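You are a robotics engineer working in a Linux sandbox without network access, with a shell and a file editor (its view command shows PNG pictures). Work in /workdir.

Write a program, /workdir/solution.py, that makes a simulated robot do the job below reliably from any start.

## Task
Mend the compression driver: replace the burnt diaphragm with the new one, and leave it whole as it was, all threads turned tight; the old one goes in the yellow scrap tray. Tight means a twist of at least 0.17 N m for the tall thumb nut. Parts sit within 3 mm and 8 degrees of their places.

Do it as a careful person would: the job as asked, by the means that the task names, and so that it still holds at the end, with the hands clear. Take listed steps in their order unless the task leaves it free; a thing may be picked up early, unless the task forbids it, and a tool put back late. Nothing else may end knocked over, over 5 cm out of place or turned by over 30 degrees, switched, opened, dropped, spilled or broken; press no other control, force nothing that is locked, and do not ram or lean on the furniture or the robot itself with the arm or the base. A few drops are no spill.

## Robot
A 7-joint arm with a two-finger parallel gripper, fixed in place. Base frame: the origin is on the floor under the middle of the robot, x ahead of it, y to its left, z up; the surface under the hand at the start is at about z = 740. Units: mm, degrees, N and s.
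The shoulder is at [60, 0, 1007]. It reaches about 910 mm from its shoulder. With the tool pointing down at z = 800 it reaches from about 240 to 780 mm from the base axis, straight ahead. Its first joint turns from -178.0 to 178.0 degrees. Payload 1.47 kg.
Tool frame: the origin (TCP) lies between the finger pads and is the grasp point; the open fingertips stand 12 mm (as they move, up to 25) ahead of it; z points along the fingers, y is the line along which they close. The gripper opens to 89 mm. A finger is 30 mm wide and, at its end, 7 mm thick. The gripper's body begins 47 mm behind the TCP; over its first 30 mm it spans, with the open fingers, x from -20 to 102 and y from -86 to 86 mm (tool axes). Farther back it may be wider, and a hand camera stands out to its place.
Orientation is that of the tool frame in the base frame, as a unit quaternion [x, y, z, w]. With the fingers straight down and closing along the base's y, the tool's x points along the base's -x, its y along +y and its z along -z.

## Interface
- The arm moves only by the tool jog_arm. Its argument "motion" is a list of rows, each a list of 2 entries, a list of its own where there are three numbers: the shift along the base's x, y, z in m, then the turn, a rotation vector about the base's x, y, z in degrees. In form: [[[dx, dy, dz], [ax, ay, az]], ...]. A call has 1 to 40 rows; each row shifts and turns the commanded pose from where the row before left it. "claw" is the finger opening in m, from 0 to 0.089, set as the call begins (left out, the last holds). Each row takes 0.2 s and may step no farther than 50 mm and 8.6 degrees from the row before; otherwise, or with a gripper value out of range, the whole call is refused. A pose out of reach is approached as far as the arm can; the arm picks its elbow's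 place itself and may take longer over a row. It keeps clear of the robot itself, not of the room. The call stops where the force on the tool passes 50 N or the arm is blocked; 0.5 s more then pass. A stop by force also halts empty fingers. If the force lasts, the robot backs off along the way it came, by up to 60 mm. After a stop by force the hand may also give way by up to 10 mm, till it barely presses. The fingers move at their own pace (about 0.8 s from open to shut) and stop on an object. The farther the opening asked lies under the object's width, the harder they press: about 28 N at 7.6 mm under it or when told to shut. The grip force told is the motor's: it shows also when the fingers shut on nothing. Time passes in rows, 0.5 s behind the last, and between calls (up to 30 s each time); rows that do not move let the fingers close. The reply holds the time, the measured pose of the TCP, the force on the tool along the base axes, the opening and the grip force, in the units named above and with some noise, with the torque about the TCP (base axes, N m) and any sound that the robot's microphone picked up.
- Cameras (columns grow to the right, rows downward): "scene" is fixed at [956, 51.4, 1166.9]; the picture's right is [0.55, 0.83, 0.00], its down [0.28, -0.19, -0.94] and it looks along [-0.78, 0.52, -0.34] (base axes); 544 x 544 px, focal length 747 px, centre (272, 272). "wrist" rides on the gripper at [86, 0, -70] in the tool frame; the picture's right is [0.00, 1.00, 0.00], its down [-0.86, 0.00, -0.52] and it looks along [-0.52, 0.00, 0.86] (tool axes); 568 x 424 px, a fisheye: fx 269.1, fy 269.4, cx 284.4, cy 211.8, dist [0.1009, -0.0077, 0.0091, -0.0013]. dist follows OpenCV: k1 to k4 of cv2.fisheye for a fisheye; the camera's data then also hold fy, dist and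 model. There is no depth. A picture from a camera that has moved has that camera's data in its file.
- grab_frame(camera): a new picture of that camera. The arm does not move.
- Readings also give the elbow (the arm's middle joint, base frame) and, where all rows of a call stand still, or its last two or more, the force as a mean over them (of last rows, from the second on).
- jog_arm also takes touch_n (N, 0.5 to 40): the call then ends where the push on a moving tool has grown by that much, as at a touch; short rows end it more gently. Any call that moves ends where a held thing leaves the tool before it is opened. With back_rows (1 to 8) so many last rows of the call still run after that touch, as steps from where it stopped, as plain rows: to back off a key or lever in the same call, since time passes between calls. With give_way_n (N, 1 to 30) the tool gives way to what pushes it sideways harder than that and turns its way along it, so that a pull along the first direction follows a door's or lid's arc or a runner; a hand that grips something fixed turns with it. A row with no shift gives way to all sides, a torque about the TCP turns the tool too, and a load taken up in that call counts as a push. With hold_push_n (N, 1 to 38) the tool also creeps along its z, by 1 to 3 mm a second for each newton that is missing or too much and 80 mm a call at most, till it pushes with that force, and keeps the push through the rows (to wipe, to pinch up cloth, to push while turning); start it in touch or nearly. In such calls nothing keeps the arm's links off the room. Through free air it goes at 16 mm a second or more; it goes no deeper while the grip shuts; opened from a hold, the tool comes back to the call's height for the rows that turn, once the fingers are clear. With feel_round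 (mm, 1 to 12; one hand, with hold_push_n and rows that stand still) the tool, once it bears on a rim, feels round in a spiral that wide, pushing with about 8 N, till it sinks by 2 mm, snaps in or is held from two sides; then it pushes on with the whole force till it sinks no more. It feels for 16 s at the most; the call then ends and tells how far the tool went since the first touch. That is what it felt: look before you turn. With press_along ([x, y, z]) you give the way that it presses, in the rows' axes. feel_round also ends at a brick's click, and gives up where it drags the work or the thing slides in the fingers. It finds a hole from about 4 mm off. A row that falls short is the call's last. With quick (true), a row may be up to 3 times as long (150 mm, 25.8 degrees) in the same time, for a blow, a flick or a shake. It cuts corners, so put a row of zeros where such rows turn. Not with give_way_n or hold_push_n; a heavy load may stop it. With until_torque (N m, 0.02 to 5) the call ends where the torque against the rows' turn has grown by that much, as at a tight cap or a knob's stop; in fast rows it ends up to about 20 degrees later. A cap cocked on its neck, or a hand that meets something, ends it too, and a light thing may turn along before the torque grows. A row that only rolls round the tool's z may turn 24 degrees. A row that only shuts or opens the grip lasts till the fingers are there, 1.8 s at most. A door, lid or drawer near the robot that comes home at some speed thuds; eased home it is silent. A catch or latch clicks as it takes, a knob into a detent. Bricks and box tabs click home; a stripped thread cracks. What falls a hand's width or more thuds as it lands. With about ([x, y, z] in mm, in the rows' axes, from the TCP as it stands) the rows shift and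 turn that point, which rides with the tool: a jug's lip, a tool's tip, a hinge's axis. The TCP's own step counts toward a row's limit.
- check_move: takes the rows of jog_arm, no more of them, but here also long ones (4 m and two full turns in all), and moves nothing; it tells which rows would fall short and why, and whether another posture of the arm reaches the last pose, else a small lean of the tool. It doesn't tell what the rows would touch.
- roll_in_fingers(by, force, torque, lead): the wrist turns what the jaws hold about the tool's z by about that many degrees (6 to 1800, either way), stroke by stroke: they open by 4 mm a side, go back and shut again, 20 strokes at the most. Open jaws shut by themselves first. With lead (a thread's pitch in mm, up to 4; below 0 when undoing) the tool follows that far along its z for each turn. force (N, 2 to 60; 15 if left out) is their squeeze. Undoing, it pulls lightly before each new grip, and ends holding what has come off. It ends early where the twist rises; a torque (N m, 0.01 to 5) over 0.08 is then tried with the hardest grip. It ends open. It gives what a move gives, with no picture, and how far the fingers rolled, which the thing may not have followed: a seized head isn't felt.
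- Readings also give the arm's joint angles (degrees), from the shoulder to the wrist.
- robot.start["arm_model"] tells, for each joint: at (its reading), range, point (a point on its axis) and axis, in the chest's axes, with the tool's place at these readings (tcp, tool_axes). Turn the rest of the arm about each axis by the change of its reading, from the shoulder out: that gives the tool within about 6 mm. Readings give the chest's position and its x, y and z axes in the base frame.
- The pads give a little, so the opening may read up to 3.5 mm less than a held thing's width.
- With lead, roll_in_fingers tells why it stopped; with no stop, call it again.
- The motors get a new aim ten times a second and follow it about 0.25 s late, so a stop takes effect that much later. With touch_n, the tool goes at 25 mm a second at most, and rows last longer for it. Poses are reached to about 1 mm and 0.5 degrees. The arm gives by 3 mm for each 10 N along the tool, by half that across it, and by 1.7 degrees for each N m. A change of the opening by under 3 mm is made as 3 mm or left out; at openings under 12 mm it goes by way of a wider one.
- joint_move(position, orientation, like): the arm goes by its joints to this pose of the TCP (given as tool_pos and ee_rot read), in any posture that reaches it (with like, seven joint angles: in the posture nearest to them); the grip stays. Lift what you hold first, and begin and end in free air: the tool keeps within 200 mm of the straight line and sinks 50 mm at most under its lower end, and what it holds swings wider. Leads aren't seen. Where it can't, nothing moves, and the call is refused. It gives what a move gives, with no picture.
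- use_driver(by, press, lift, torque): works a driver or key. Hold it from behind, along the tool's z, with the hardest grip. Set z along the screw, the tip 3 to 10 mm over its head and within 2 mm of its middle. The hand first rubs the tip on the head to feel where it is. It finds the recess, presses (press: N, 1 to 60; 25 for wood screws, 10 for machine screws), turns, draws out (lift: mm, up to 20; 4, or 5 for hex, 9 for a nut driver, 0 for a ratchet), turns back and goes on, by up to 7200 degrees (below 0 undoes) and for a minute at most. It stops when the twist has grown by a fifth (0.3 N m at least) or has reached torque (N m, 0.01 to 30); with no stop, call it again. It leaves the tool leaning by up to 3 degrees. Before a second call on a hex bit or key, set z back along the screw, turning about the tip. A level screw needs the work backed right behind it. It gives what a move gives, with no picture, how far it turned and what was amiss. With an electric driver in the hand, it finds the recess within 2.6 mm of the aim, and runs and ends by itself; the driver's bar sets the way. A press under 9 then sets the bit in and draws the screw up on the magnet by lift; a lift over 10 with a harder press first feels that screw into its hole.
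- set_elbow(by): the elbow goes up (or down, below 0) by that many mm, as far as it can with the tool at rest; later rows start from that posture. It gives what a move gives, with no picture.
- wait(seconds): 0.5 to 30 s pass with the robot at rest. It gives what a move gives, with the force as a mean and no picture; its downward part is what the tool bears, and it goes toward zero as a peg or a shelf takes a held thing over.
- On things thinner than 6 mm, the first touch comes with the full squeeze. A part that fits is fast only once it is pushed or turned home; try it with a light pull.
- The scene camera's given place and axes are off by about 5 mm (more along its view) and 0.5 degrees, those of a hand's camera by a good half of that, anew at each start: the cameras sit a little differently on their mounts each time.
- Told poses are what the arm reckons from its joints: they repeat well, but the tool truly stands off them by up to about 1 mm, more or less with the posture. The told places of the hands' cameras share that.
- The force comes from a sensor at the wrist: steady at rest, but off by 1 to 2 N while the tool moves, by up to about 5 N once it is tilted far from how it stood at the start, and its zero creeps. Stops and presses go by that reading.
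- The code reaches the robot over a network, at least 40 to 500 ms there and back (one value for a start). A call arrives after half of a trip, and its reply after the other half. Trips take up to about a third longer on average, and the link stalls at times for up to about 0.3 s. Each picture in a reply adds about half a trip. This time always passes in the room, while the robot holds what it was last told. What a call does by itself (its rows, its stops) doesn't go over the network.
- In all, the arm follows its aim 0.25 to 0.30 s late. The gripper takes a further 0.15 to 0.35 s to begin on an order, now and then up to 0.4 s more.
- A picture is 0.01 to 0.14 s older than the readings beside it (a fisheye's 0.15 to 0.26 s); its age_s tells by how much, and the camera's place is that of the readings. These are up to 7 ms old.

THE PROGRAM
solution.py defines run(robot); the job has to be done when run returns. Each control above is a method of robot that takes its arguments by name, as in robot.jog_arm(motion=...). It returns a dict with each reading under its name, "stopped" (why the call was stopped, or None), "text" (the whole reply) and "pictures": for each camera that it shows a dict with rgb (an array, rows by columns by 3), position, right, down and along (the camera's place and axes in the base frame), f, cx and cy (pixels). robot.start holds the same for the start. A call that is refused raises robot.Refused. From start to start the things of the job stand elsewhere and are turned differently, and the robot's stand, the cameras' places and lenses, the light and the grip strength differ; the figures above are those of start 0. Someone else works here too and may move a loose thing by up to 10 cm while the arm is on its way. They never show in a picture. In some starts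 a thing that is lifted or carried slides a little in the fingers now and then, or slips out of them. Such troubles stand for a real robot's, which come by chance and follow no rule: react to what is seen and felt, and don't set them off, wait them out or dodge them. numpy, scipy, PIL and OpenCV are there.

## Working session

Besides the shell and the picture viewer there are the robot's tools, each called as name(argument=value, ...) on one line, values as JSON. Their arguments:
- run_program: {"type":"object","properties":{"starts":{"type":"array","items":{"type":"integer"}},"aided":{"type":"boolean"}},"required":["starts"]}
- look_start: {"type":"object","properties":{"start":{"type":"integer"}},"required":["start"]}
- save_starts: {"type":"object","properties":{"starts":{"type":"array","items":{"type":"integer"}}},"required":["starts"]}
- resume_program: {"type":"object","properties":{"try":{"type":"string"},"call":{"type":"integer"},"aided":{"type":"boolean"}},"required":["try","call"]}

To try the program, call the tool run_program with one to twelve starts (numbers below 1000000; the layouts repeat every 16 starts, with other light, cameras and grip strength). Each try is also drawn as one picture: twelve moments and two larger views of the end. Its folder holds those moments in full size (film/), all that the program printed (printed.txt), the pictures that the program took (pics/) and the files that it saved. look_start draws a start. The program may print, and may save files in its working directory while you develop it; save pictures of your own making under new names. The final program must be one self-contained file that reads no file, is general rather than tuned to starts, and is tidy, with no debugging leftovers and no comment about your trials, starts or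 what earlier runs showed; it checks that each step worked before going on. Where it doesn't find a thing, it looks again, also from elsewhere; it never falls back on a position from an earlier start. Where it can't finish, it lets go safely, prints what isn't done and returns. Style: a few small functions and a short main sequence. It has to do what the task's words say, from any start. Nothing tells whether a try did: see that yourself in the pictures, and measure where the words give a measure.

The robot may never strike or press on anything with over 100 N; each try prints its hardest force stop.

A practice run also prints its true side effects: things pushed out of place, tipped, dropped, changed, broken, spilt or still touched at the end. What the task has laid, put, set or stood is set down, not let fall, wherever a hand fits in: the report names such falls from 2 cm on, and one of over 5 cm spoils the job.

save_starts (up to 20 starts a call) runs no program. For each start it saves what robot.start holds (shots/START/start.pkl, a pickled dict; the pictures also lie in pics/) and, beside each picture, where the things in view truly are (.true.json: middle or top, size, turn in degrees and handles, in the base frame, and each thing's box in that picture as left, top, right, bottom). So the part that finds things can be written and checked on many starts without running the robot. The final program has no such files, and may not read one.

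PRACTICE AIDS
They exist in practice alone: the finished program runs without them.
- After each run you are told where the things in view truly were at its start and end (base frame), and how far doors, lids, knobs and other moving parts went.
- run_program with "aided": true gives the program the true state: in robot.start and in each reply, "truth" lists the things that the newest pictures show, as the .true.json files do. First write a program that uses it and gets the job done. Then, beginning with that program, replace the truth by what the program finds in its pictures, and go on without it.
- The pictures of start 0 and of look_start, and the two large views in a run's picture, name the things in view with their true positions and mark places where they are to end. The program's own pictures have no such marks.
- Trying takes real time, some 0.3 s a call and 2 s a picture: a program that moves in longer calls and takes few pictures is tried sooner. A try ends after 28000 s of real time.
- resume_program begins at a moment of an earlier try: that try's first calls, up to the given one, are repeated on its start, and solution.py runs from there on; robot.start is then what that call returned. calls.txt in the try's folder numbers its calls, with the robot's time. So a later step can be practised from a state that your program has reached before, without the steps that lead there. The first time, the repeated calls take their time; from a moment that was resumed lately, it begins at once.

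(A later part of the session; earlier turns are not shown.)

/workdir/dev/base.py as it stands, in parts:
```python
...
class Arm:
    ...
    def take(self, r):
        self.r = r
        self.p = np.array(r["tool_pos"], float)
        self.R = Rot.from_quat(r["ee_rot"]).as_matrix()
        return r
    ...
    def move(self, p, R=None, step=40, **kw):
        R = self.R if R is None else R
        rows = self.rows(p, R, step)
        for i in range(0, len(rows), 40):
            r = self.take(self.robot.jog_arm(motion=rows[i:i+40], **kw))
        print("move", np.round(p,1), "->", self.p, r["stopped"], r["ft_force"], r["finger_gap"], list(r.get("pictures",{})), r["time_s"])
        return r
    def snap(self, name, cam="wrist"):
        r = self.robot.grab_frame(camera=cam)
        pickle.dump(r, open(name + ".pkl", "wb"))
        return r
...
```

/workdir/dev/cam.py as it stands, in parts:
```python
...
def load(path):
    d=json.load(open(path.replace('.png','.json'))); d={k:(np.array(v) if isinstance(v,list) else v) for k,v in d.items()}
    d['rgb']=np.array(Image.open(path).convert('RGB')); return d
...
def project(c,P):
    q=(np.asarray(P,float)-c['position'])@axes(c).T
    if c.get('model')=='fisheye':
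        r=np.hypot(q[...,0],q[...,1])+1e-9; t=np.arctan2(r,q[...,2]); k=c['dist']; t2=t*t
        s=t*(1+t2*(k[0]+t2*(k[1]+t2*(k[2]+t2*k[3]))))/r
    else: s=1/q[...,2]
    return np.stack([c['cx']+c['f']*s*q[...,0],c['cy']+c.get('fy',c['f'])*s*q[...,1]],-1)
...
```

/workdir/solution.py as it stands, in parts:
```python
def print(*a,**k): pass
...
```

View /workdir/pics/a.png

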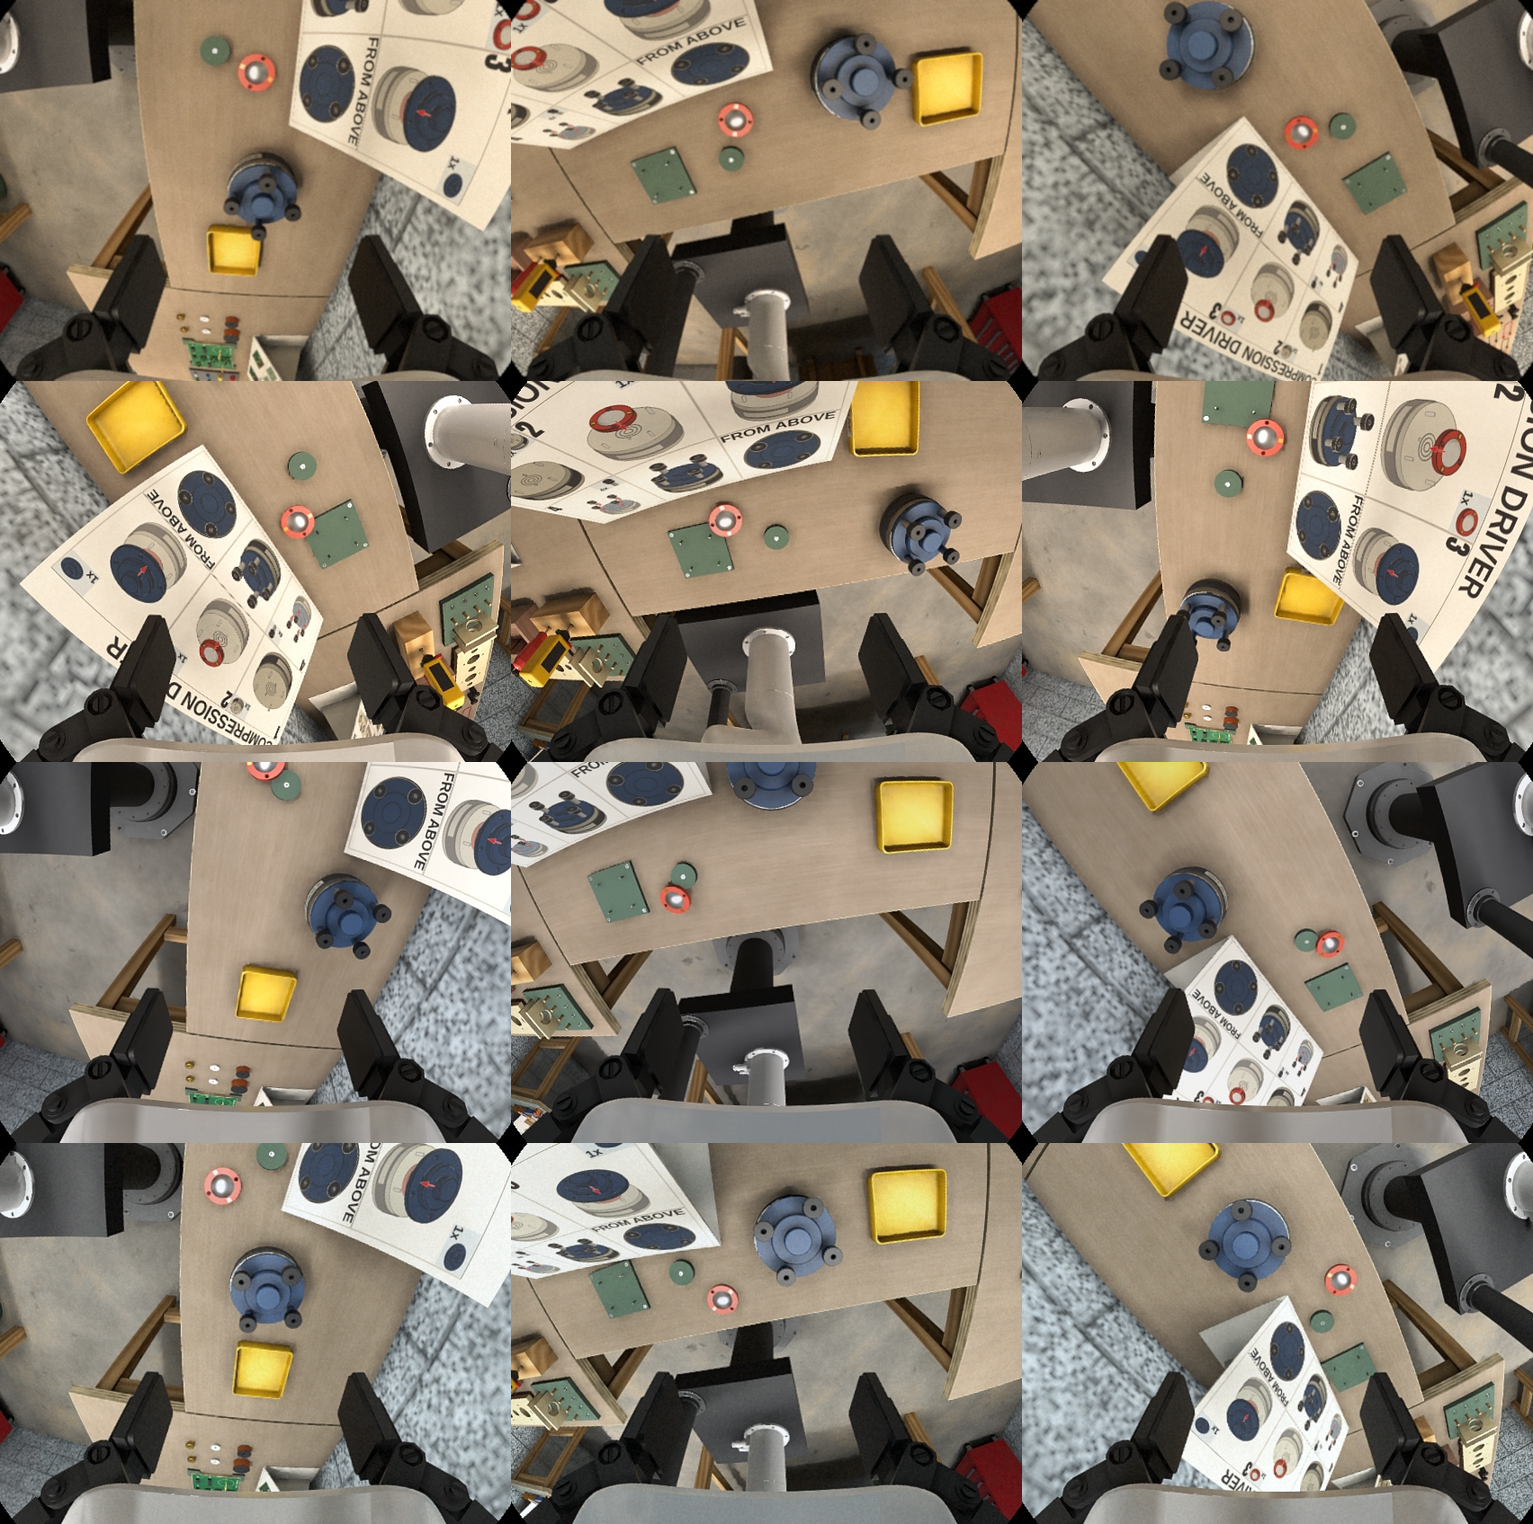

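```bash
cd /workdir
cat > dev/truths.py <<'EOF'
import json
LEAF={0:(12,649,0),1:(-164,737,2),2:(-67,532,-1),3:(534,41,-88),4:(-115,743,0),5:(-19,720,2),6:(-100,634,-8),7:(-119,590,0),8:(508,37,-89),9:(-15,643,0),10:(-20,582,4),11:(-12,595,1),12:(-85,622,0),13:(-19,609,-2),14:(8,557,1),15:(-101,588,1)}
def truth(s):
    s%=16
    T={t['name']:t for cc in('scene','wrist') for t in json.load(open(f'/workdir/shots/{s}/pics/000_{cc}.true.json'))['things']}
    return dict(driver=T['compression driver']['centre'][:2]+[T['compression driver']['yaw']],ring=T['new diaphragm']['centre']+[T['new diaphragm']['yaw'],T['new diaphragm']['tilt']],tray=T['yellow scrap tray']['top'][:2]+[T['yellow scrap tray']['yaw']],leaf=LEAF[s])
EOF
python3 - <<'EOF'
import sys,glob; sys.path.insert(0,'dev')
from cam import *; from truths import *
np.set_printoptions(precision=2,suppress=True,linewidth=200)
def uv(c,P):
    p=project(c,P); ok=(p[:,0]>0)&(p[:,0]<567)&(p[:,1]>0)&(p[:,1]<270)
    if ok.mean()<.9: return np.full(3,np.nan)
    x=np.log(c['rgb'][p[ok,1].astype(int),p[ok,0].astype(int)]+8.); return np.median(np.c_[x[:,0]-x[:,1],x[:,2]-x[:,1],x[:,1]],0)
a=np.linspace(0,6.28,60); C=np.c_[np.cos(a),np.sin(a),0*a]
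for s in range(16,32):
    fs=sorted(glob.glob(f'runs/00[78]_start{s}/pics/*wrist.png'))[1:]; T=truth(s)
    for f in fs[:2]:
        c=load(f); x=np.log(c['rgb'][:260]+8.).reshape(-1,3); med=np.median(np.c_[x[:,0]-x[:,1],x[:,2]-x[:,1],x[:,1]],0)
        tab=uv(c,C*85+[*T['tray'][:2],740]) 
        L=T['leaf']; y=np.radians(L[2]); ex=np.array([np.cos(y),np.sin(y),0]); ey=np.array([-np.sin(y),np.cos(y),0])
        W=np.array([L[0],L[1],740])+ey*(-96.5+8)+[0,0,16]+ex*np.linspace(100,200,30)[:,None]
        print(s,'med',med,'tab',tab-med,'blue',uv(c,C*25+[*T['driver'][:2],812])-med,'red',uv(c,C*22+[*T['ring'][:2],T['ring'][2]+2])-med,'yel',uv(c,C*30+[*T['tray'][:2],750])-med,'wh',uv(c,W)-med)
EOF
```

```text
16 med [ 0.1  -0.17  4.97] tab [nan nan nan] blue [-0.19  0.31 -0.48] red [ 0.51 -0.06 -0.18] yel [nan nan nan] wh [-0.03  0.04  0.47]
16 med [ 0.16 -0.24  4.99] tab [ 0.02 -0.02  0.01] blue [-0.19  0.31 -0.25] red [ 0.39  0.05 -0.07] yel [-0.02 -0.57  0.43] wh [-0.1   0.12  0.45]
17 med [ 0.03 -0.11  4.89] tab [ 0.08 -0.08 -0.05] blue [-0.18  0.29 -0.24] red [nan nan nan] yel [ 0.1  -0.78  0.45] wh [nan nan nan]
17 med [ 0.09 -0.16  5.07] tab [ 0.02 -0.02  0.01] blue [-0.18  0.27 -0.15] red [ 0.28 -0.01 -0.18] yel [-0.03 -0.47  0.39] wh [-0.06  0.09  0.34]
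18 med [ 0.03 -0.02  5.06] tab [nan nan nan] blue [-0.24  0.33 -0.74] red [ 0.3  -0.01  0.15] yel [nan nan nan] wh [-0.01  0.01  0.48]
18 med [ 0.1  -0.09  5.1 ] tab [ 0.02 -0.02 -0.04] blue [-0.24  0.34 -0.52] red [ 0.34  0.05 -0.02] yel [-0.04 -0.65  0.41] wh [-0.07  0.07  0.4 ]
19 med [ 0.08 -0.13  5.09] tab [nan nan nan] blue [nan nan nan] red [ 0.49 -0.06 -0.14] yel [ 0.12 -0.91  0.27] wh [-0.05  0.06  0.42]
19 med [ 0.15 -0.19  5.07] tab [nan nan nan] blue [-0.22  0.32 -0.32] red [0.26 0.08 0.04] yel [ 0.05 -0.71  0.26] wh [-0.12  0.13  0.41]
20 med [ 0.04 -0.06  4.98] tab [nan nan nan] blue [-0.28  0.35 -0.63] red [nan nan nan] yel [nan nan nan] wh [-0.01  0.02  0.47]
20 med [ 0.11 -0.13  5.04] tab [ 0.01 -0.02 -0.08] blue [nan nan nan] red [ 0.46 -0.03 -0.26] yel [-0.03 -0.53  0.39] wh [-0.08  0.1   0.34]
21 med [ 0.05 -0.13  4.87] tab [ 0.09 -0.08 -0.08] blue [-0.16  0.27 -0.18] red [nan nan nan] yel [ 0.17 -1.09  0.31] wh [-0.01  0.02  0.36]
21 med [ 0.12 -0.18  5.07] tab [nan nan nan] blue [-0.18  0.27 -0.13] red [ 0.64 -0.09 -0.31] yel [nan nan nan] wh [-0.08  0.08  0.42]
22 med [ 0.02 -0.06  5.02] tab [nan nan nan] blue [-0.19  0.29 -0.37] red [ 0.37 -0.01  0.1 ] yel [ 0.05 -0.67  0.43] wh [-0.03  0.06  0.49]
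22 med [ 0.08 -0.13  5.06] tab [ 0.02 -0.03 -0.07] blue [-0.19  0.28 -0.19] red [0.33 0.06 0.  ] yel [-0.03 -0.45  0.4 ] wh [-0.1   0.14  0.42]
23 med [ 0.12 -0.14  5.03] tab [ 0.07 -0.07  0.02] blue [-0.23  0.33 -0.52] red [nan nan nan] yel [-0.01 -0.5   0.44] wh [nan nan nan]
23 med [ 0.17 -0.19  5.07] tab [ 0.01 -0.02 -0.02] blue [-0.22  0.33 -0.45] red [ 0.34  0.05 -0.08] yel [-0.08 -0.34  0.39] wh [-0.1   0.13  0.2 ]
24 med [ 0.07 -0.14  5.01] tab [nan nan nan] blue [nan nan nan] red [ 0.64 -0.09 -0.37] yel [nan nan nan] wh [-0.09  0.14 -0.44]
24 med [ 0.05 -0.13  5.13] tab [ 0.06 -0.03 -0.07] blue [-0.13  0.26 -0.16] red [ 0.34 -0.04 -0.2 ] yel [ 0.01 -0.5   0.38] wh [-0.05  0.09  0.33]
25 med [ 0.01 -0.03  4.91] tab [nan nan nan] blue [-0.19  0.29 -0.4 ] red [ 0.71 -0.11 -0.33] yel [nan nan nan] wh [-0.01  0.02  0.49]
25 med [ 0.09 -0.12  4.88] tab [ 0.01 -0.01 -0.05] blue [-0.2   0.3  -0.18] red [ 0.48  0.04 -0.11] yel [ 0.05 -0.7   0.42] wh [-0.09  0.11  0.47]
26 med [ 0.02 -0.07  5.12] tab [nan nan nan] blue [-0.26  0.34 -0.68] red [ 0.38 -0.02  0.05] yel [nan nan nan] wh [-0.02  0.04  0.29]
26 med [ 0.09 -0.15  4.97] tab [ 0.01 -0.02 -0.03] blue [-0.26  0.37 -0.49] red [ 0.48  0.01 -0.13] yel [-0.03 -0.52  0.41] wh [-0.1   0.11 -0.32]
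27 med [-0.02 -0.06  4.94] tab [nan nan nan] blue [-0.21  0.32 -0.53] red [ 0.47 -0.05 -0.09] yel [nan nan nan] wh [-0.02  0.02  0.4 ]
27 med [ 0.05 -0.14  4.91] tab [ 0.01 -0.02 -0.05] blue [-0.21  0.32 -0.3 ] red [ 0.4   0.05 -0.05] yel [-0.02 -0.55  0.4 ] wh [-0.1   0.11  0.32]
28 med [ 0.01 -0.03  5.04] tab [nan nan nan] blue [-0.27  0.34 -0.69] red [ 0.47 -0.05 -0.06] yel [nan nan nan] wh [-0.02  0.02  0.44]
28 med [ 0.09 -0.11  5.04] tab [ 0.01 -0.02 -0.01] blue [-0.24  0.35 -0.48] red [0.33 0.06 0.02] yel [ 0.02 -0.58  0.41] wh [-0.11  0.14 -0.51]
29 med [ 0.03 -0.06  5.07] tab [nan nan nan] blue [-0.13  0.23 -0.27] red [ 0.8  -0.17 -0.5 ] yel [nan nan nan] wh [-0.02  0.04  0.48]
29 med [ 0.1  -0.15  5.07] tab [ 0.01 -0.02 -0.01] blue [-0.19  0.29 -0.19] red [ 0.68 -0.04 -0.4 ] yel [-0.02 -0.57  0.42] wh [-0.1   0.12  0.49]
30 med [ 0.04 -0.07  5.  ] tab [nan nan nan] blue [-0.19  0.28 -0.47] red [ 0.53 -0.05 -0.19] yel [nan nan nan] wh [-0.02  0.02  0.39]
30 med [ 0.11 -0.15  4.89] tab [ 0.02 -0.02 -0.03] blue [-0.19  0.29 -0.25] red [ 0.58 -0.01 -0.3 ] yel [-0.03 -0.53  0.43] wh [-0.1   0.11 -0.31]
31 med [ 0.13 -0.17  5.02] tab [nan nan nan] blue [-0.22  0.31 -0.6 ] red [nan nan nan] yel [ 0.01 -0.57  0.41] wh [-0.03  0.03  0.41]
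31 med [ 0.19 -0.24  5.18] tab [ 0.01 -0.02 -0.04] blue [-0.2   0.31 -0.44] red [ 0.52 -0.03 -0.33] yel [-0.19 -0.36  0.4 ] wh [-0.11  0.09  0.32]
```

```bash
cd /workdir; cat > dev/p1_head.py <<'EOF'
"""Mends the compression driver: nuts and cover off, diaphragm changed, cover and nuts back on."""
import math

import cv2
import numpy as np
from scipy.optimize import least_squares, minimize
from scipy.spatial.transform import Rotation

BENCH = 740.0                     # nominal height of the bench top
SHOULDER = np.array([60.0, 0.0])
UP = np.array([0.0, 0.0, 1.0])


class Trouble(Exception):
    """A step did not work and could not be put right."""


# ---------------------------------------------------------------- geometry

def wrap(angle, period=360.0):
    return (angle + period / 2) % period - period / 2


def heading(v):
    return math.degrees(math.atan2(v[1], v[0]))


def polar(radius, angle, z=0.0):
    a = np.radians(angle)
    return np.stack(np.broadcast_arrays(radius * np.cos(a), radius * np.sin(a), z), -1)


def spin(yaw):
    return Rotation.from_euler("z", yaw, degrees=True).as_matrix()


def turn(rotvec):
    return Rotation.from_rotvec(rotvec, degrees=True).as_matrix()


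def down(yaw):
    """Tool axes with the fingers straight down and the camera side toward yaw."""
    return spin(yaw) @ np.diag([1.0, -1.0, -1.0])


def at(p, z):
    return np.array([p[0], p[1], z], float)


def lattice(*axes):
    return np.stack(np.meshgrid(*axes, indexing="ij"), -1).reshape(-1, len(axes))


def ramp(x, low, high):
    return np.clip((x - low) / (high - low), 0, 1)


def fingertip(gap):
    """How far the fingertips stand ahead of the TCP at this opening."""
    return float(np.interp(gap, [0, 25, 34, 55, 70, 89], [24.3, 25.0, 24.5, 22.1, 18.7, 12.0]))

EOF
cat > dev/sv.py <<'EOF'
class View:
    """A wrist picture with its camera model and colour maps."""

    def __init__(self, picture, tool_pos, tool_axes, gap):
        self.picture, self.tool_pos, self.tool_axes = picture, tool_pos, tool_axes
        self.told_axes = Rotation.from_matrix(
            np.array([picture[k] for k in ("right", "down", "along")]).T).as_matrix()
        self.rgb = picture["rgb"].astype(np.float32)
        self.mount(np.zeros(6))
        self.free = self.unhidden(gap)
        log = np.log(cv2.GaussianBlur(self.rgb, (0, 0), 0.7) + 8)
        self.tint = np.dstack([log[..., 0] - log[..., 1], log[..., 2] - log[..., 1], log[..., 1]])

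    def mount(self, error):
        """Applies the camera's mounting error (shift and turn in tool axes)."""
        self.origin = self.picture["position"] + self.tool_axes @ error[:3]
        self.axes = turn(self.tool_axes @ error[3:]) @ self.told_axes

    def project(self, points):
        q, c = (points - self.origin) @ self.axes, self.picture
        side = np.hypot(q[..., 0], q[..., 1]) + 1e-9
        angle = np.minimum(np.arctan2(side, q[..., 2]), 1.5)
        scale = angle * np.polyval([*c["dist"][::-1], 1], angle ** 2) / side
        return np.stack([c["cx"] + c["f"] * scale * q[..., 0], c["cy"] + c["fy"] * scale * q[..., 1]], -1)

    def outline(self, points):
        """Mask of the pixels that a convex body covers."""
        mask = np.zeros(self.rgb.shape[:2], np.uint8)
        cv2.fillConvexPoly(mask, cv2.convexHull(self.project(points).astype(np.int32)), 1)
        return mask > 0

    def unhidden(self, gap):
        free = np.ones(self.rgb.shape[:2], np.float32)
        for side in (-1, 1):
            tip = lattice([-17, 17], [gap / 2 - 2, gap / 2 + 10], [fingertip(gap) + 2, -20])
            link = lattice([-20, 20], [gap / 2 - 2, gap / 2 + 22], [fingertip(gap) - 28, -47])
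            for part in (tip, link):
                free[self.outline(self.tool_pos + part * [1, side, 1] @ self.tool_axes.T)] = 0
        free[int(0.8 * len(free)):] = 0
        return free

    def read(self, image, points):
        return pick(image, self.project(points))


def pick(image, pixels):
    flat = pixels.reshape(-1, 2).astype(np.float32)
    flat = np.pad(flat, ((0, -len(flat) % 256), (0, 0))).reshape(-1, 256, 2)
    values = cv2.remap(image, flat, None, cv2.INTER_LINEAR).reshape(-1, *image.shape[2:])
    return values[:pixels[..., 0].size].reshape(pixels.shape[:-1] + image.shape[2:])


def wood_pixels(view):
    pixels = view.tint[view.free > 0]
    pixels = pixels[pixels[:, 2] > np.median(pixels[:, 2]) - 0.5]
    warmth = pixels[:, 0] - pixels[:, 1]
    low, high = np.percentile(warmth, [60, 88])
    return pixels[(warmth > low) & (warmth < high)]


def paint(view, wood):
    """Soft maps of each thing's colour, judged against the tint of the bench."""
    u, v = view.tint[..., 0] - wood[0], view.tint[..., 1] - wood[1]
    like_wood = (np.hypot(u, v) < 0.06) * view.free > 0
    light = view.tint[..., 2] - np.median(view.tint[like_wood, 2] if like_wood.any() else view.tint[..., 2])
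    maps = {
        "blue": ramp(v - u, 0.28, 0.42) * ramp(v, 0.12, 0.22) * ramp(light, 0.3, 0.1),
        "green": ramp(-u, 0.12, 0.2) * ramp(v + 0.5 * u, 0.06, -0.02),
        "red": ramp(u, 0.12, 0.24) * ramp(v + 0.5 * u, -0.05, 0.08),
        "yellow": ramp(-v, 0.18, 0.32) * ramp(light, -0.3, 0.0) * ramp(u + 0.4 * v, 0.08, 0.0),
        "white": ramp(light, 0.1, 0.28) * ramp(np.hypot(u + 0.09, v - 0.11), 0.16, 0.09),
        "wood": ramp(np.hypot(u, v), 0.11, 0.06) * ramp(light, -0.9, -0.6),
    }
    view.maps = {name: (image * view.free).astype(np.float32) for name, image in maps.items()}


def sheet(u, v):
    """Points of the leaflet's leaning sheet, from the middle of its foot line."""
    return np.stack(np.broadcast_arrays(u, v * LEAN[0], v * LEAN[1]), -1)

LEAN=(0.454,0.891)

def find_leaflet(views, near):
    """The foot line's middle and heading, from where the white margins lie."""
    u, v = np.linspace(-195, 195, 14), np.linspace(15, 280, 9)

    def margins(inset):
        return np.vstack([sheet(u, inset), sheet(u, 297 - inset), sheet(210 - inset, v), sheet(inset - 210, v)])

    def score(poses, width, maps):
        total = 0
        cos, sin = np.cos(np.radians(poses[:, 2:])), np.sin(np.radians(poses[:, 2:]))
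        for sign in (1, -1):
            q = margins(sign * width)
            points = np.stack(np.broadcast_arrays(poses[:, :1] + cos * q[:, 0] - sin * q[:, 1],
                                                  poses[:, 1:2] + sin * q[:, 0] + cos * q[:, 1], BENCH + q[:, 2]), -1)
            total += sign * sum(view.read(image, points).mean(1) for view, image in zip(views, maps))
        return total / len(views)

    whites = [cv2.morphologyEx(cv2.blur(view.maps["white"], (3, 3)), cv2.MORPH_CLOSE, np.ones((5, 5))) for view in views]
    steps = np.arange(-400, 401, 25.0)
    poses = lattice(near[0] + steps, near[1] + steps, np.arange(-60, 61, 10.0))
    poses[:, 2] += np.degrees(np.arctan2(poses[:, 1], poses[:, 0] - SHOULDER[0])) - 90
    rough = np.concatenate([score(part, 18, whites) for part in np.array_split(poses, 8)])
    fits = []
    for pose in poses[np.argsort(-rough)[:4]]:
        for width, size in ((12, 12), (4, 4)):
            fit = minimize(lambda x: -score(x[None], width, whites)[0], pose, method="Nelder-Mead",
                           options={"initial_simplex": pose + np.vstack([np.zeros(3), np.diag([size, size, size / 3])]),
                                    "xatol": 0.5, "fatol": 0.005})
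            pose = fit.x
        fits.append((-fit.fun, pose))
    return max(fits, key=lambda fit: fit[0])


def ring_shape(inner, outer):
    return lambda x, y: (np.hypot(x, y) >= inner) & (np.hypot(x, y) <= outer)


def box_shape(length, width):
    return lambda x, y: (abs(x) <= length / 2) & (abs(y) <= width / 2)


# colour, height over the bench, where the colour is, where it ends, headings to try
LOOKS = {
    "driver": ("blue", 66, ring_shape(0, 50), ring_shape(0, 85), ring_shape(0, 66), [0]),
    "cover": ("blue", 16, ring_shape(0, 50), ring_shape(0, 85), ring_shape(0, 66), [0]),
    "diaphragm": ("red", 10, ring_shape(19, 26), ring_shape(0, 42), ring_shape(13, 33), [0]),
    "plate": ("green", 8, box_shape(94, 94), box_shape(130, 130), box_shape(108, 108), range(0, 90, 6)),
    "tray": ("yellow", 26, box_shape(124, 104), box_shape(165, 145), box_shape(140, 120), range(0, 180, 6)),
}


def spot(name, views, near, span):
    colour, height, inside, around, border, yaws = LOOKS[name]
    cell = 2.5
    steps, reach = np.arange(-span - 100, span + 101, cell), np.arange(-110, 111, cell)
    ground = lattice(near[0] + steps, near[1] + steps, [BENCH + height]).reshape(len(steps), -1, 3)
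    seen, weight = 0, 1e-9
    for view in views:
        pixels = view.project(ground)
        sharpness = (300 / np.linalg.norm(ground - view.origin, axis=-1)) ** 4 * pick(view.free, pixels)
        seen, weight = seen + sharpness * pick(view.maps[colour], pixels), weight + sharpness
    seen, unseen = (seen / weight).astype(np.float32), (weight < 0.01).astype(np.float32)
    best = (-1, None, 0)
    for yaw in yaws:
        x, y, _ = (lattice(reach, reach, [0]) @ spin(yaw)).reshape(len(reach), -1, 3).T
        full, empty = inside(x.T, y.T), around(x.T, y.T) & ~border(x.T, y.T)
        match = cv2.filter2D(seen, -1, full / full.sum() - 1.5 * empty / empty.sum())
        match -= cv2.filter2D(unseen, -1, 0.5 * empty / empty.sum())
        cell_ = np.unravel_index(match.argmax(), match.shape)
        if match[cell_] > best[0]:
            best = (match[cell_], ground[cell_], yaw)
    return best
EOF
cat > dev/t_sv.py <<'EOF'
import sys,glob,time; sys.path.insert(0,'dev')
exec(open('dev/p1_head.py').read()); exec(open('dev/sv.py').read())
from cam import load; from truths import *
np.set_printoptions(precision=1,suppress=True,linewidth=200)
def mk(f,gap=89):
    c=load(f); A=np.array([c['right'],c['down'],c['along']]).T
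    yaw=heading(np.array(c['right']))+90; R=down(yaw); p=c['position']-R@[86,0,-70]
    return View(c,p,R,gap)
if __name__=='__main__':
  for s in range(16,32):
    fs=sorted(glob.glob(f'runs/00[78]_start{s}/pics/*wrist.png'))[1:]; T=truth(s); t0=time.time()
    V=[mk(f) for f in fs]; wood=np.median(np.vstack([wood_pixels(v) for v in V]),0)
    for v in V: paint(v,wood)
    near=V[0].tool_pos
    sc,L=find_leaflet(V,near); t1=time.time()
    Lc=L[:2]+polar(96.5,L[2]+90)[:2]
    for v in V:
        hide=v.outline(at(L,BENCH)+sheet(*lattice(np.linspace(-215,215,9),np.linspace(0,300,7)).T)@spin(L[2]).T)
        v.free[hide]=0
    o=f'{s} wood {wood[:2]*100} leaf {sc:.2f} {np.r_[Lc,L[2]]-T["leaf"]}'
    for n,k in(('driver','driver'),('diaphragm','ring'),('tray','tray'),('plate',None)):
        q,p,y=spot(n,V,near,550); o+=f' | {n[:4]} {q:.2f} {p[:2]-(T[k][:2] if k else 0)} {y}'
    print(o,'%.1f %.1f'%(t1-t0,time.time()-t1))
    if s==19:
        cv2.imwrite('pics/a.png',np.vstack([np.hstack([255*np.dstack([np.maximum(v.maps['blue'],v.maps['white']),np.maximum.reduce([v.maps['green'],v.maps['yellow'],v.maps['white']]),np.maximum.reduce([v.maps['red'],v.maps['yellow'],v.maps['white']])])+60*v.maps['wood'][...,None] for v in V]),np.hstack([v.rgb[...,::-1]*(.5+.5*v.free[...,None]) for v in V])]))
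EOF
python3 dev/t_sv.py
```

```text
16 wood [ 17.3 -25.3] leaf 0.23 [1.3 0.7 0.5] | driv 0.88 [-0.5 -0.3] 0 | diap 0.78 [-0.  -1.3] 0 | tray 0.85 [6.5 4.2] 0 | plat 0.97 [-26.  428.7] 0 1.0 7.6
17 wood [  9.7 -17.1] leaf 0.20 [-5.9  8.3  0.6] | driv 0.88 [-1.1  0.3] 0 | diap 0.52 [-2.6  3.8] 0 | tray 0.83 [3.4 2.3] 0 | plat 0.83 [-181.6  534.3] 0 0.9 7.2
18 wood [ 11.2 -10.6] leaf 0.19 [ 6. -1.  0.] | driv 0.87 [-2.1 -0.9] 0 | diap 0.63 [0.4 1.1] 0 | tray 0.87 [0.9 5.6] 0 | plat 0.83 [-69.1 377.6] 0 1.0 7.0
19 wood [ 15.8 -20.6] leaf 0.34 [-0.7  1.   1. ] | driv 0.85 [6.8 2.6] 0 | diap 0.87 [0.8 1.1] 0 | tray 0.82 [3.3 2.6] 0 | plat 0.95 [329.3  76.6] 0 1.0 6.6
20 wood [ 11.  -13.5] leaf 0.27 [ 1.3  0.9 -0.2] | driv 0.86 [ 0.4 -5.8] 0 | diap 0.89 [2.9 0.2] 0 | tray 0.85 [-5.1  1.7] 0 | plat 0.98 [-115.1  531.2] 0 0.9 6.6
21 wood [ 12.6 -19.2] leaf 0.23 [-4.2  1.3  0.3] | driv 0.87 [ 0.1 -0.6] 0 | diap 0.84 [1.6 1.9] 0 | tray 0.85 [ 0.6 -2.6] 84 | plat 0.95 [-71.9 531.4] 0 0.9 7.4
22 wood [  8.9 -14.5] leaf 0.32 [2.6 0.1 0.1] | driv 0.87 [-0.3 -0.2] 0 | diap 0.88 [1.7 2.8] 0 | tray 0.90 [-5.8  4.3] 0 | plat 0.88 [-118.3  481.3] 0 0.9 7.1
23 wood [ 18.1 -20.3] leaf 0.15 [ 3.1 -0.   0.5] | driv 0.88 [ 1.4 -2.1] 0 | diap 0.68 [-1.1  0.4] 0 | tray 0.87 [-1.1  4.9] 0 | plat 0.93 [-123.6  429.4] 0 1.3 8.0
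24 wood [ 10.9 -15.9] leaf 0.16 [-1.8  4.4  2.4] | driv 0.84 [4.7 5.2] 0 | diap 0.78 [2.7 0.2] 0 | tray 0.83 [7.7 1.2] 90 | plat 0.96 [332.2  68.7] 0 1.1 7.9
25 wood [  9.4 -12.6] leaf 0.33 [0.9 0.2 0.2] | driv 0.89 [ 0.4 -1.8] 0 | diap 0.92 [-2.6  0.2] 0 | tray 0.86 [3.9 4.7] 0 | plat 0.98 [-26.1 434.2] 0 1.4 8.9
26 wood [  9.4 -15.8] leaf 0.27 [ 1.2  0.2 -0.3] | driv 0.87 [-5.4 -1. ] 0 | diap 0.89 [4.1 1. ] 0 | tray 0.85 [3.1 3.5] 0 | plat 0.99 [-21.9 385.5] 0 1.2 8.2
27 wood [  6.  -14.7] leaf 0.34 [-0.8  0.6  0.6] | driv 0.88 [-1.9 -1.9] 0 | diap 0.89 [-0.9  1.1] 0 | tray 0.88 [-1.4  5.1] 0 | plat 0.98 [-21.4 382.1] 0 1.3 7.1
28 wood [  9.2 -11.7] leaf 0.28 [-2.1 -1.4  0.6] | driv 0.88 [-6.7 -4.5] 0 | diap 0.89 [-0.2  1. ] 0 | tray 0.85 [-3.7  5. ] 0 | plat 0.99 [-121.2  434.5] 0 1.1 6.6
29 wood [ 11.1 -15.5] leaf 0.36 [-1.9  0.7 -0. ] | driv 0.87 [-0.9  1.5] 0 | diap 0.93 [-3.9  0.5] 0 | tray 0.88 [-2.4  6.5] 0 | plat 0.98 [-72.4 433.5] 0 0.9 6.5
30 wood [ 12. -16.] leaf 0.29 [ 0.2 -0.5 -0.2] | driv 0.88 [-1.4 -2. ] 0 | diap 0.92 [3.6 2. ] 0 | tray 0.88 [-3.4  4. ] 0 | plat 0.99 [-20.9 383.5] 0 0.9 6.4
31 wood [ 19.9 -24.8] leaf 0.27 [-0.9  3.4  0.3] | driv 0.88 [-0.7 -1.8] 0 | diap 0.86 [3.8 1.7] 0 | tray 0.86 [0.3 3.2] 0 | plat 0.98 [-122.2  382.7] 0 0.8 6.4[ WARN:0@33.099] global loadsave.cpp:1063 imwrite_ Unsupported depth image for selected encoder is fallbacked to CV_8U.
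```

View /workdir/pics/a.png

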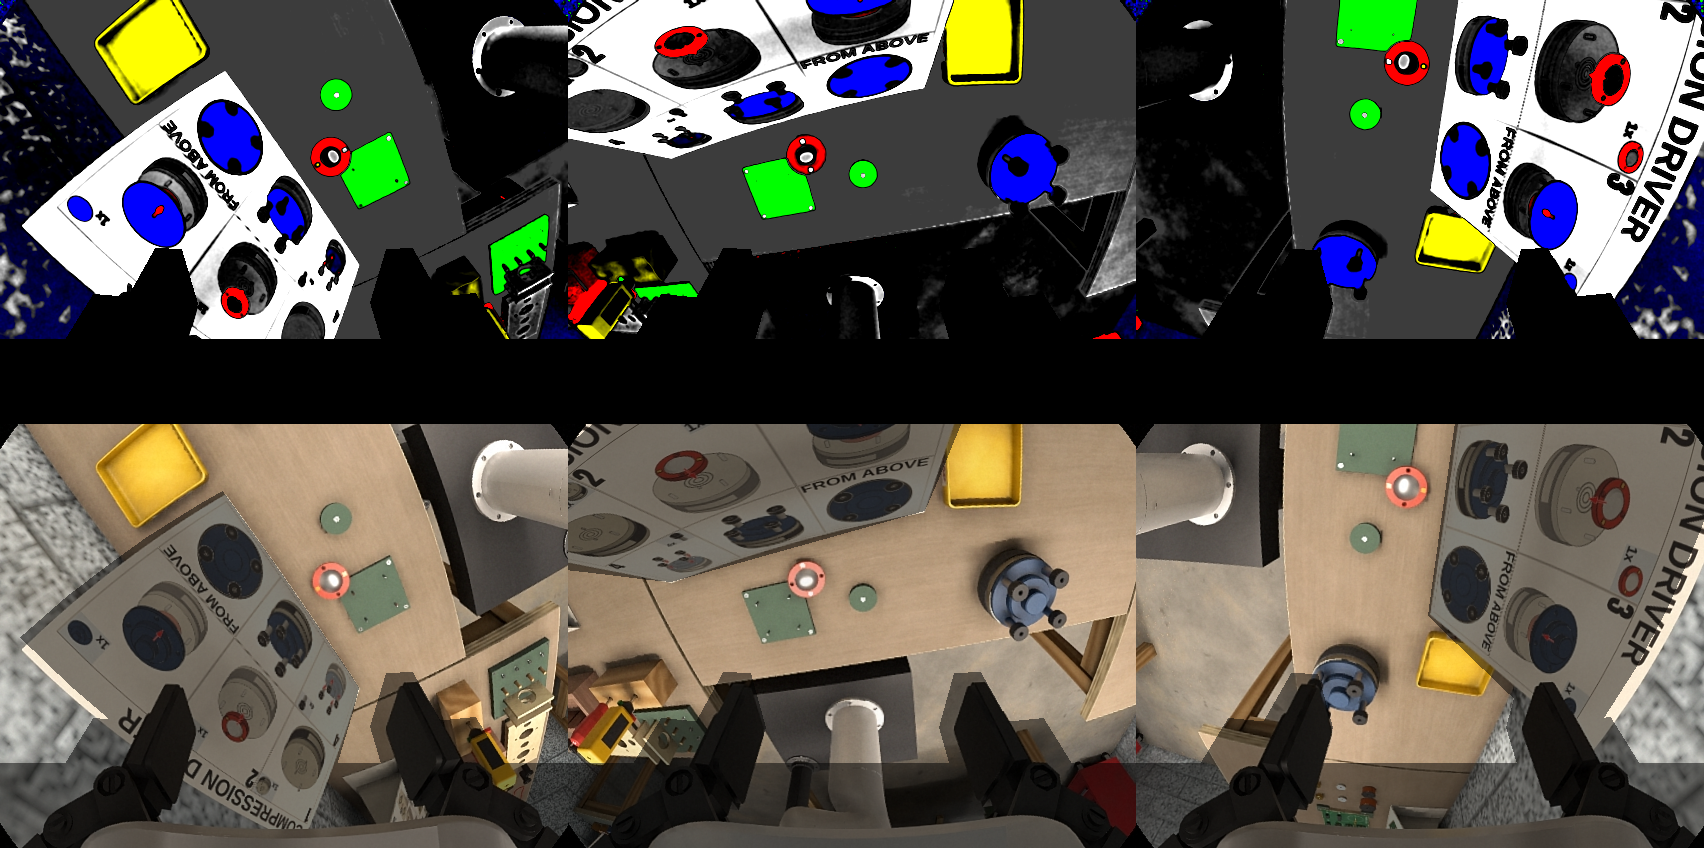

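```bash
cd /workdir; cat > dev/t2.py <<'EOF'
exec(open('dev/t_sv.py').read().split("if __name__")[0])
D=[]
for s in (16,19,22,25,27,29,30):
    fs=sorted(glob.glob(f'runs/00[78]_start{s}/pics/*wrist.png'))[1:]; T=truth(s)
    V=[mk(f) for f in fs]; wood=np.median(np.vstack([wood_pixels(v) for v in V]),0)
    for v in V: paint(v,wood)
    D.append((V,T['leaf']))
def sc(x,w):
    y0,z0,lean,L,W=x; t=0
    u,v=np.linspace(-195,195,30),np.linspace(15,L-15,20)
    def sh(u,v): return np.stack(np.broadcast_arrays(u,y0+v*np.sin(np.radians(lean)),z0+v*np.cos(np.radians(lean))),-1)
    for V,Lf in D:
        for sg in(1,-1):
            i=sg*w; q=np.vstack([sh(u,i),sh(u,L-i),sh(W-i,v),sh(i-W,v)])@spin(Lf[2]).T+[Lf[0],Lf[1],740]
            t+=sg*sum(v_.read(cv2.blur(v_.maps['white'],(3,3)),q).mean() for v_ in V)
    return -t/len(D)/3
x=np.array([-96.5,0,27,297,210.])
for w in(10,4,2):
    f=minimize(sc,x,args=(w,),method='Nelder-Mead',options=dict(initial_simplex=x+np.vstack([np.zeros(5),np.diag([w,w,w/3,w,w])]),maxfev=300)); x=f.x; print(x,f.fun)
EOF
python3 dev/t2.py
```

```text
[-97.2   0.8  30.2 299.7 215.2] -0.4710578918457031
[-96.5   3.   30.1 303.2 210.8] -0.3464769124984741
[-96.5   3.1  30.  302.1 210.4] -0.22072046995162964
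```

```bash
cd /workdir
cat > dev/e6.py <<'EOF'
def run(robot):
    a = Arm(robot)
    a.move([420,350,1000],down(150)); a.move([420,350,850],down(56.5),claw=0.034); a.take(robot.wait(seconds=.5)); a.snap("h0","scene"); print(a.p)
    a.move([420,350,850],down(-33.5)); a.take(robot.wait(seconds=.5)); a.snap("h1","scene"); print(a.p)
    a.move([420,350,850],down(-33.5),claw=0.07); a.take(robot.wait(seconds=1)); a.snap("h2","scene"); print(a.p)
    a.move([400,450,950],down(-33.5),claw=0.089)
    T=np.array([332,519,840.])
    for y in (-70,-10,50,110,170):
        R=down(y); a.move(T-R@[25,0,50],R); a.take(robot.wait(seconds=.5)); r=robot.grab_frame(camera="wrist"); pickle.dump((r,a.r),open("d%d.pkl"%y,"wb"))
    a.move([250,430,950],down(170)); a.move([0,430,950],down(210))
    T=np.array([-25,430,748.])
    for y in (210,):
        R=down(y); a.move(T-R@[30,0,70],R); a.take(robot.wait(seconds=.5)); r=robot.grab_frame(camera="wrist"); pickle.dump((r,a.r),open("p%d.pkl"%y,"wb"))
    a.move([0,380,900],down(150)); a.move([0,380,900],down(50))
    for y in (10,-50):
        R=down(y); a.move(T-R@[30,0,60],R); a.take(robot.wait(seconds=.5)); r=robot.grab_frame(camera="wrist"); pickle.dump((r,a.r),open("p%d.pkl"%y,"wb"))
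EOF
(echo 'def print(*a,**k): pass'; cat dev/base.py dev/e6.py) > solution.py
```

```text
(no output)
```

run_program(starts=[0])

```text
start 0: the program ran to its end; ended at 51 s after 39 calls; force stops 0; side effects: none; picture: runs/009_start0/film.png
truly, at the start (base frame, mm): compression driver middle [332.0, 519.0, 773.0], turned -48.0 degrees; new diaphragm middle [144.0, 495.0, 748.0], turned 69.0 degrees; driver cover middle [332.0, 519.0, 809.0], turned -48.0 degrees; tall thumb nut middle [285.0, 521.0, 819.0], turned -48.0 degrees; tall thumb nut middle [329.0, 472.0, 819.0], turned -48.0 degrees; tall thumb nut middle [378.0, 516.0, 819.0], turned -48.0 degrees; tall thumb nut middle [334.0, 566.0, 819.0], turned -48.0 degrees; yellow scrap tray top [505.0, 472.0, 744.0], turned 0.0 degrees; scrap tray middle [505.0, 472.0, 754.0], turned 0.0 degrees; leaflet middle [12.0, 649.0, 873.0], turned 0.0 degrees
truly, at the end (base frame, mm): compression driver middle [332.0, 519.0, 773.0], turned -48.0 degrees; new diaphragm middle [144.0, 495.0, 748.0], turned 69.0 degrees; driver cover middle [332.0, 519.0, 809.0], turned -48.0 degrees; tall thumb nut middle [285.0, 521.0, 819.0], turned -48.0 degrees; tall thumb nut middle [329.0, 472.0, 819.0], turned -48.0 degrees; tall thumb nut middle [378.0, 516.0, 819.0], turned -48.0 degrees; tall thumb nut middle [334.0, 566.0, 819.0], turned -48.0 degrees; yellow scrap tray top [505.0, 472.0, 744.0], turned 0.0 degrees; leaflet middle [12.0, 649.0, 873.0], turned 0.0 degrees; electric cross screwdriver shaft middle [-367.0, 350.0, 795.0], turned to -0.0 degrees (shut 0.0, open 360.0); way bar (green end pushed in: it drives in; red: o middle [-367.0, 344.0, 848.0], slid to 5.0 (shut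 -5.0, open 5.0); electric cross screwdriver middle [-367.0, 349.0, 899.0], turned 0.0 degrees; tool block middle [-410.0, 350.0, 775.0], turned 0.0 degrees; cross screwdriver middle [-451.0, 350.0, 841.0], turned 0.0 degrees
truly, parts that move: electric cross screwdriver shaft turns from 0 (shut) to 360 (open) degrees: -0 at the start, -0 to -0 on the way, -0 at the end; way bar (green end pushed in: it drives in; red: o slides from -5 (shut) to 5 (open) mm: 5 at the start, 5 to 5 on the way, 5 at the end
```

```bash
cd /workdir; python3 - <<'EOF'
import sys; sys.path.insert(0,'dev')
from cam import *
ims=[]
for f in ('h0','h1','h2'):
    c=pickle.load(open(f'runs/009_start0/{f}.pkl','rb'))['pictures']['scene']
    e=np.array([np.cos(np.radians(56.5)),np.sin(np.radians(56.5)),0])
    U,W=np.meshgrid(np.arange(-150,150,.5),np.arange(300,-40,-.5))
    uv=project(c,np.array([420,350,850])+U[...,None]*e+W[...,None]*np.array([0,0,1])).astype(np.float32)
    im=cv2.remap(c['rgb'],uv[...,0],uv[...,1],cv2.INTER_CUBIC)
    for k in range(0,600,40): im[::4,k+20]=(0,255,0) if k+20!=300 else (255,0,255)
    for k in range(0,680,40): im[k,::4]=(0,255,0) if k!=600 else (255,0,255)
    ims.append(im)
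Image.fromarray(np.hstack(ims)).save('pics/a.png')
EOF
```

```text
(no output)
```

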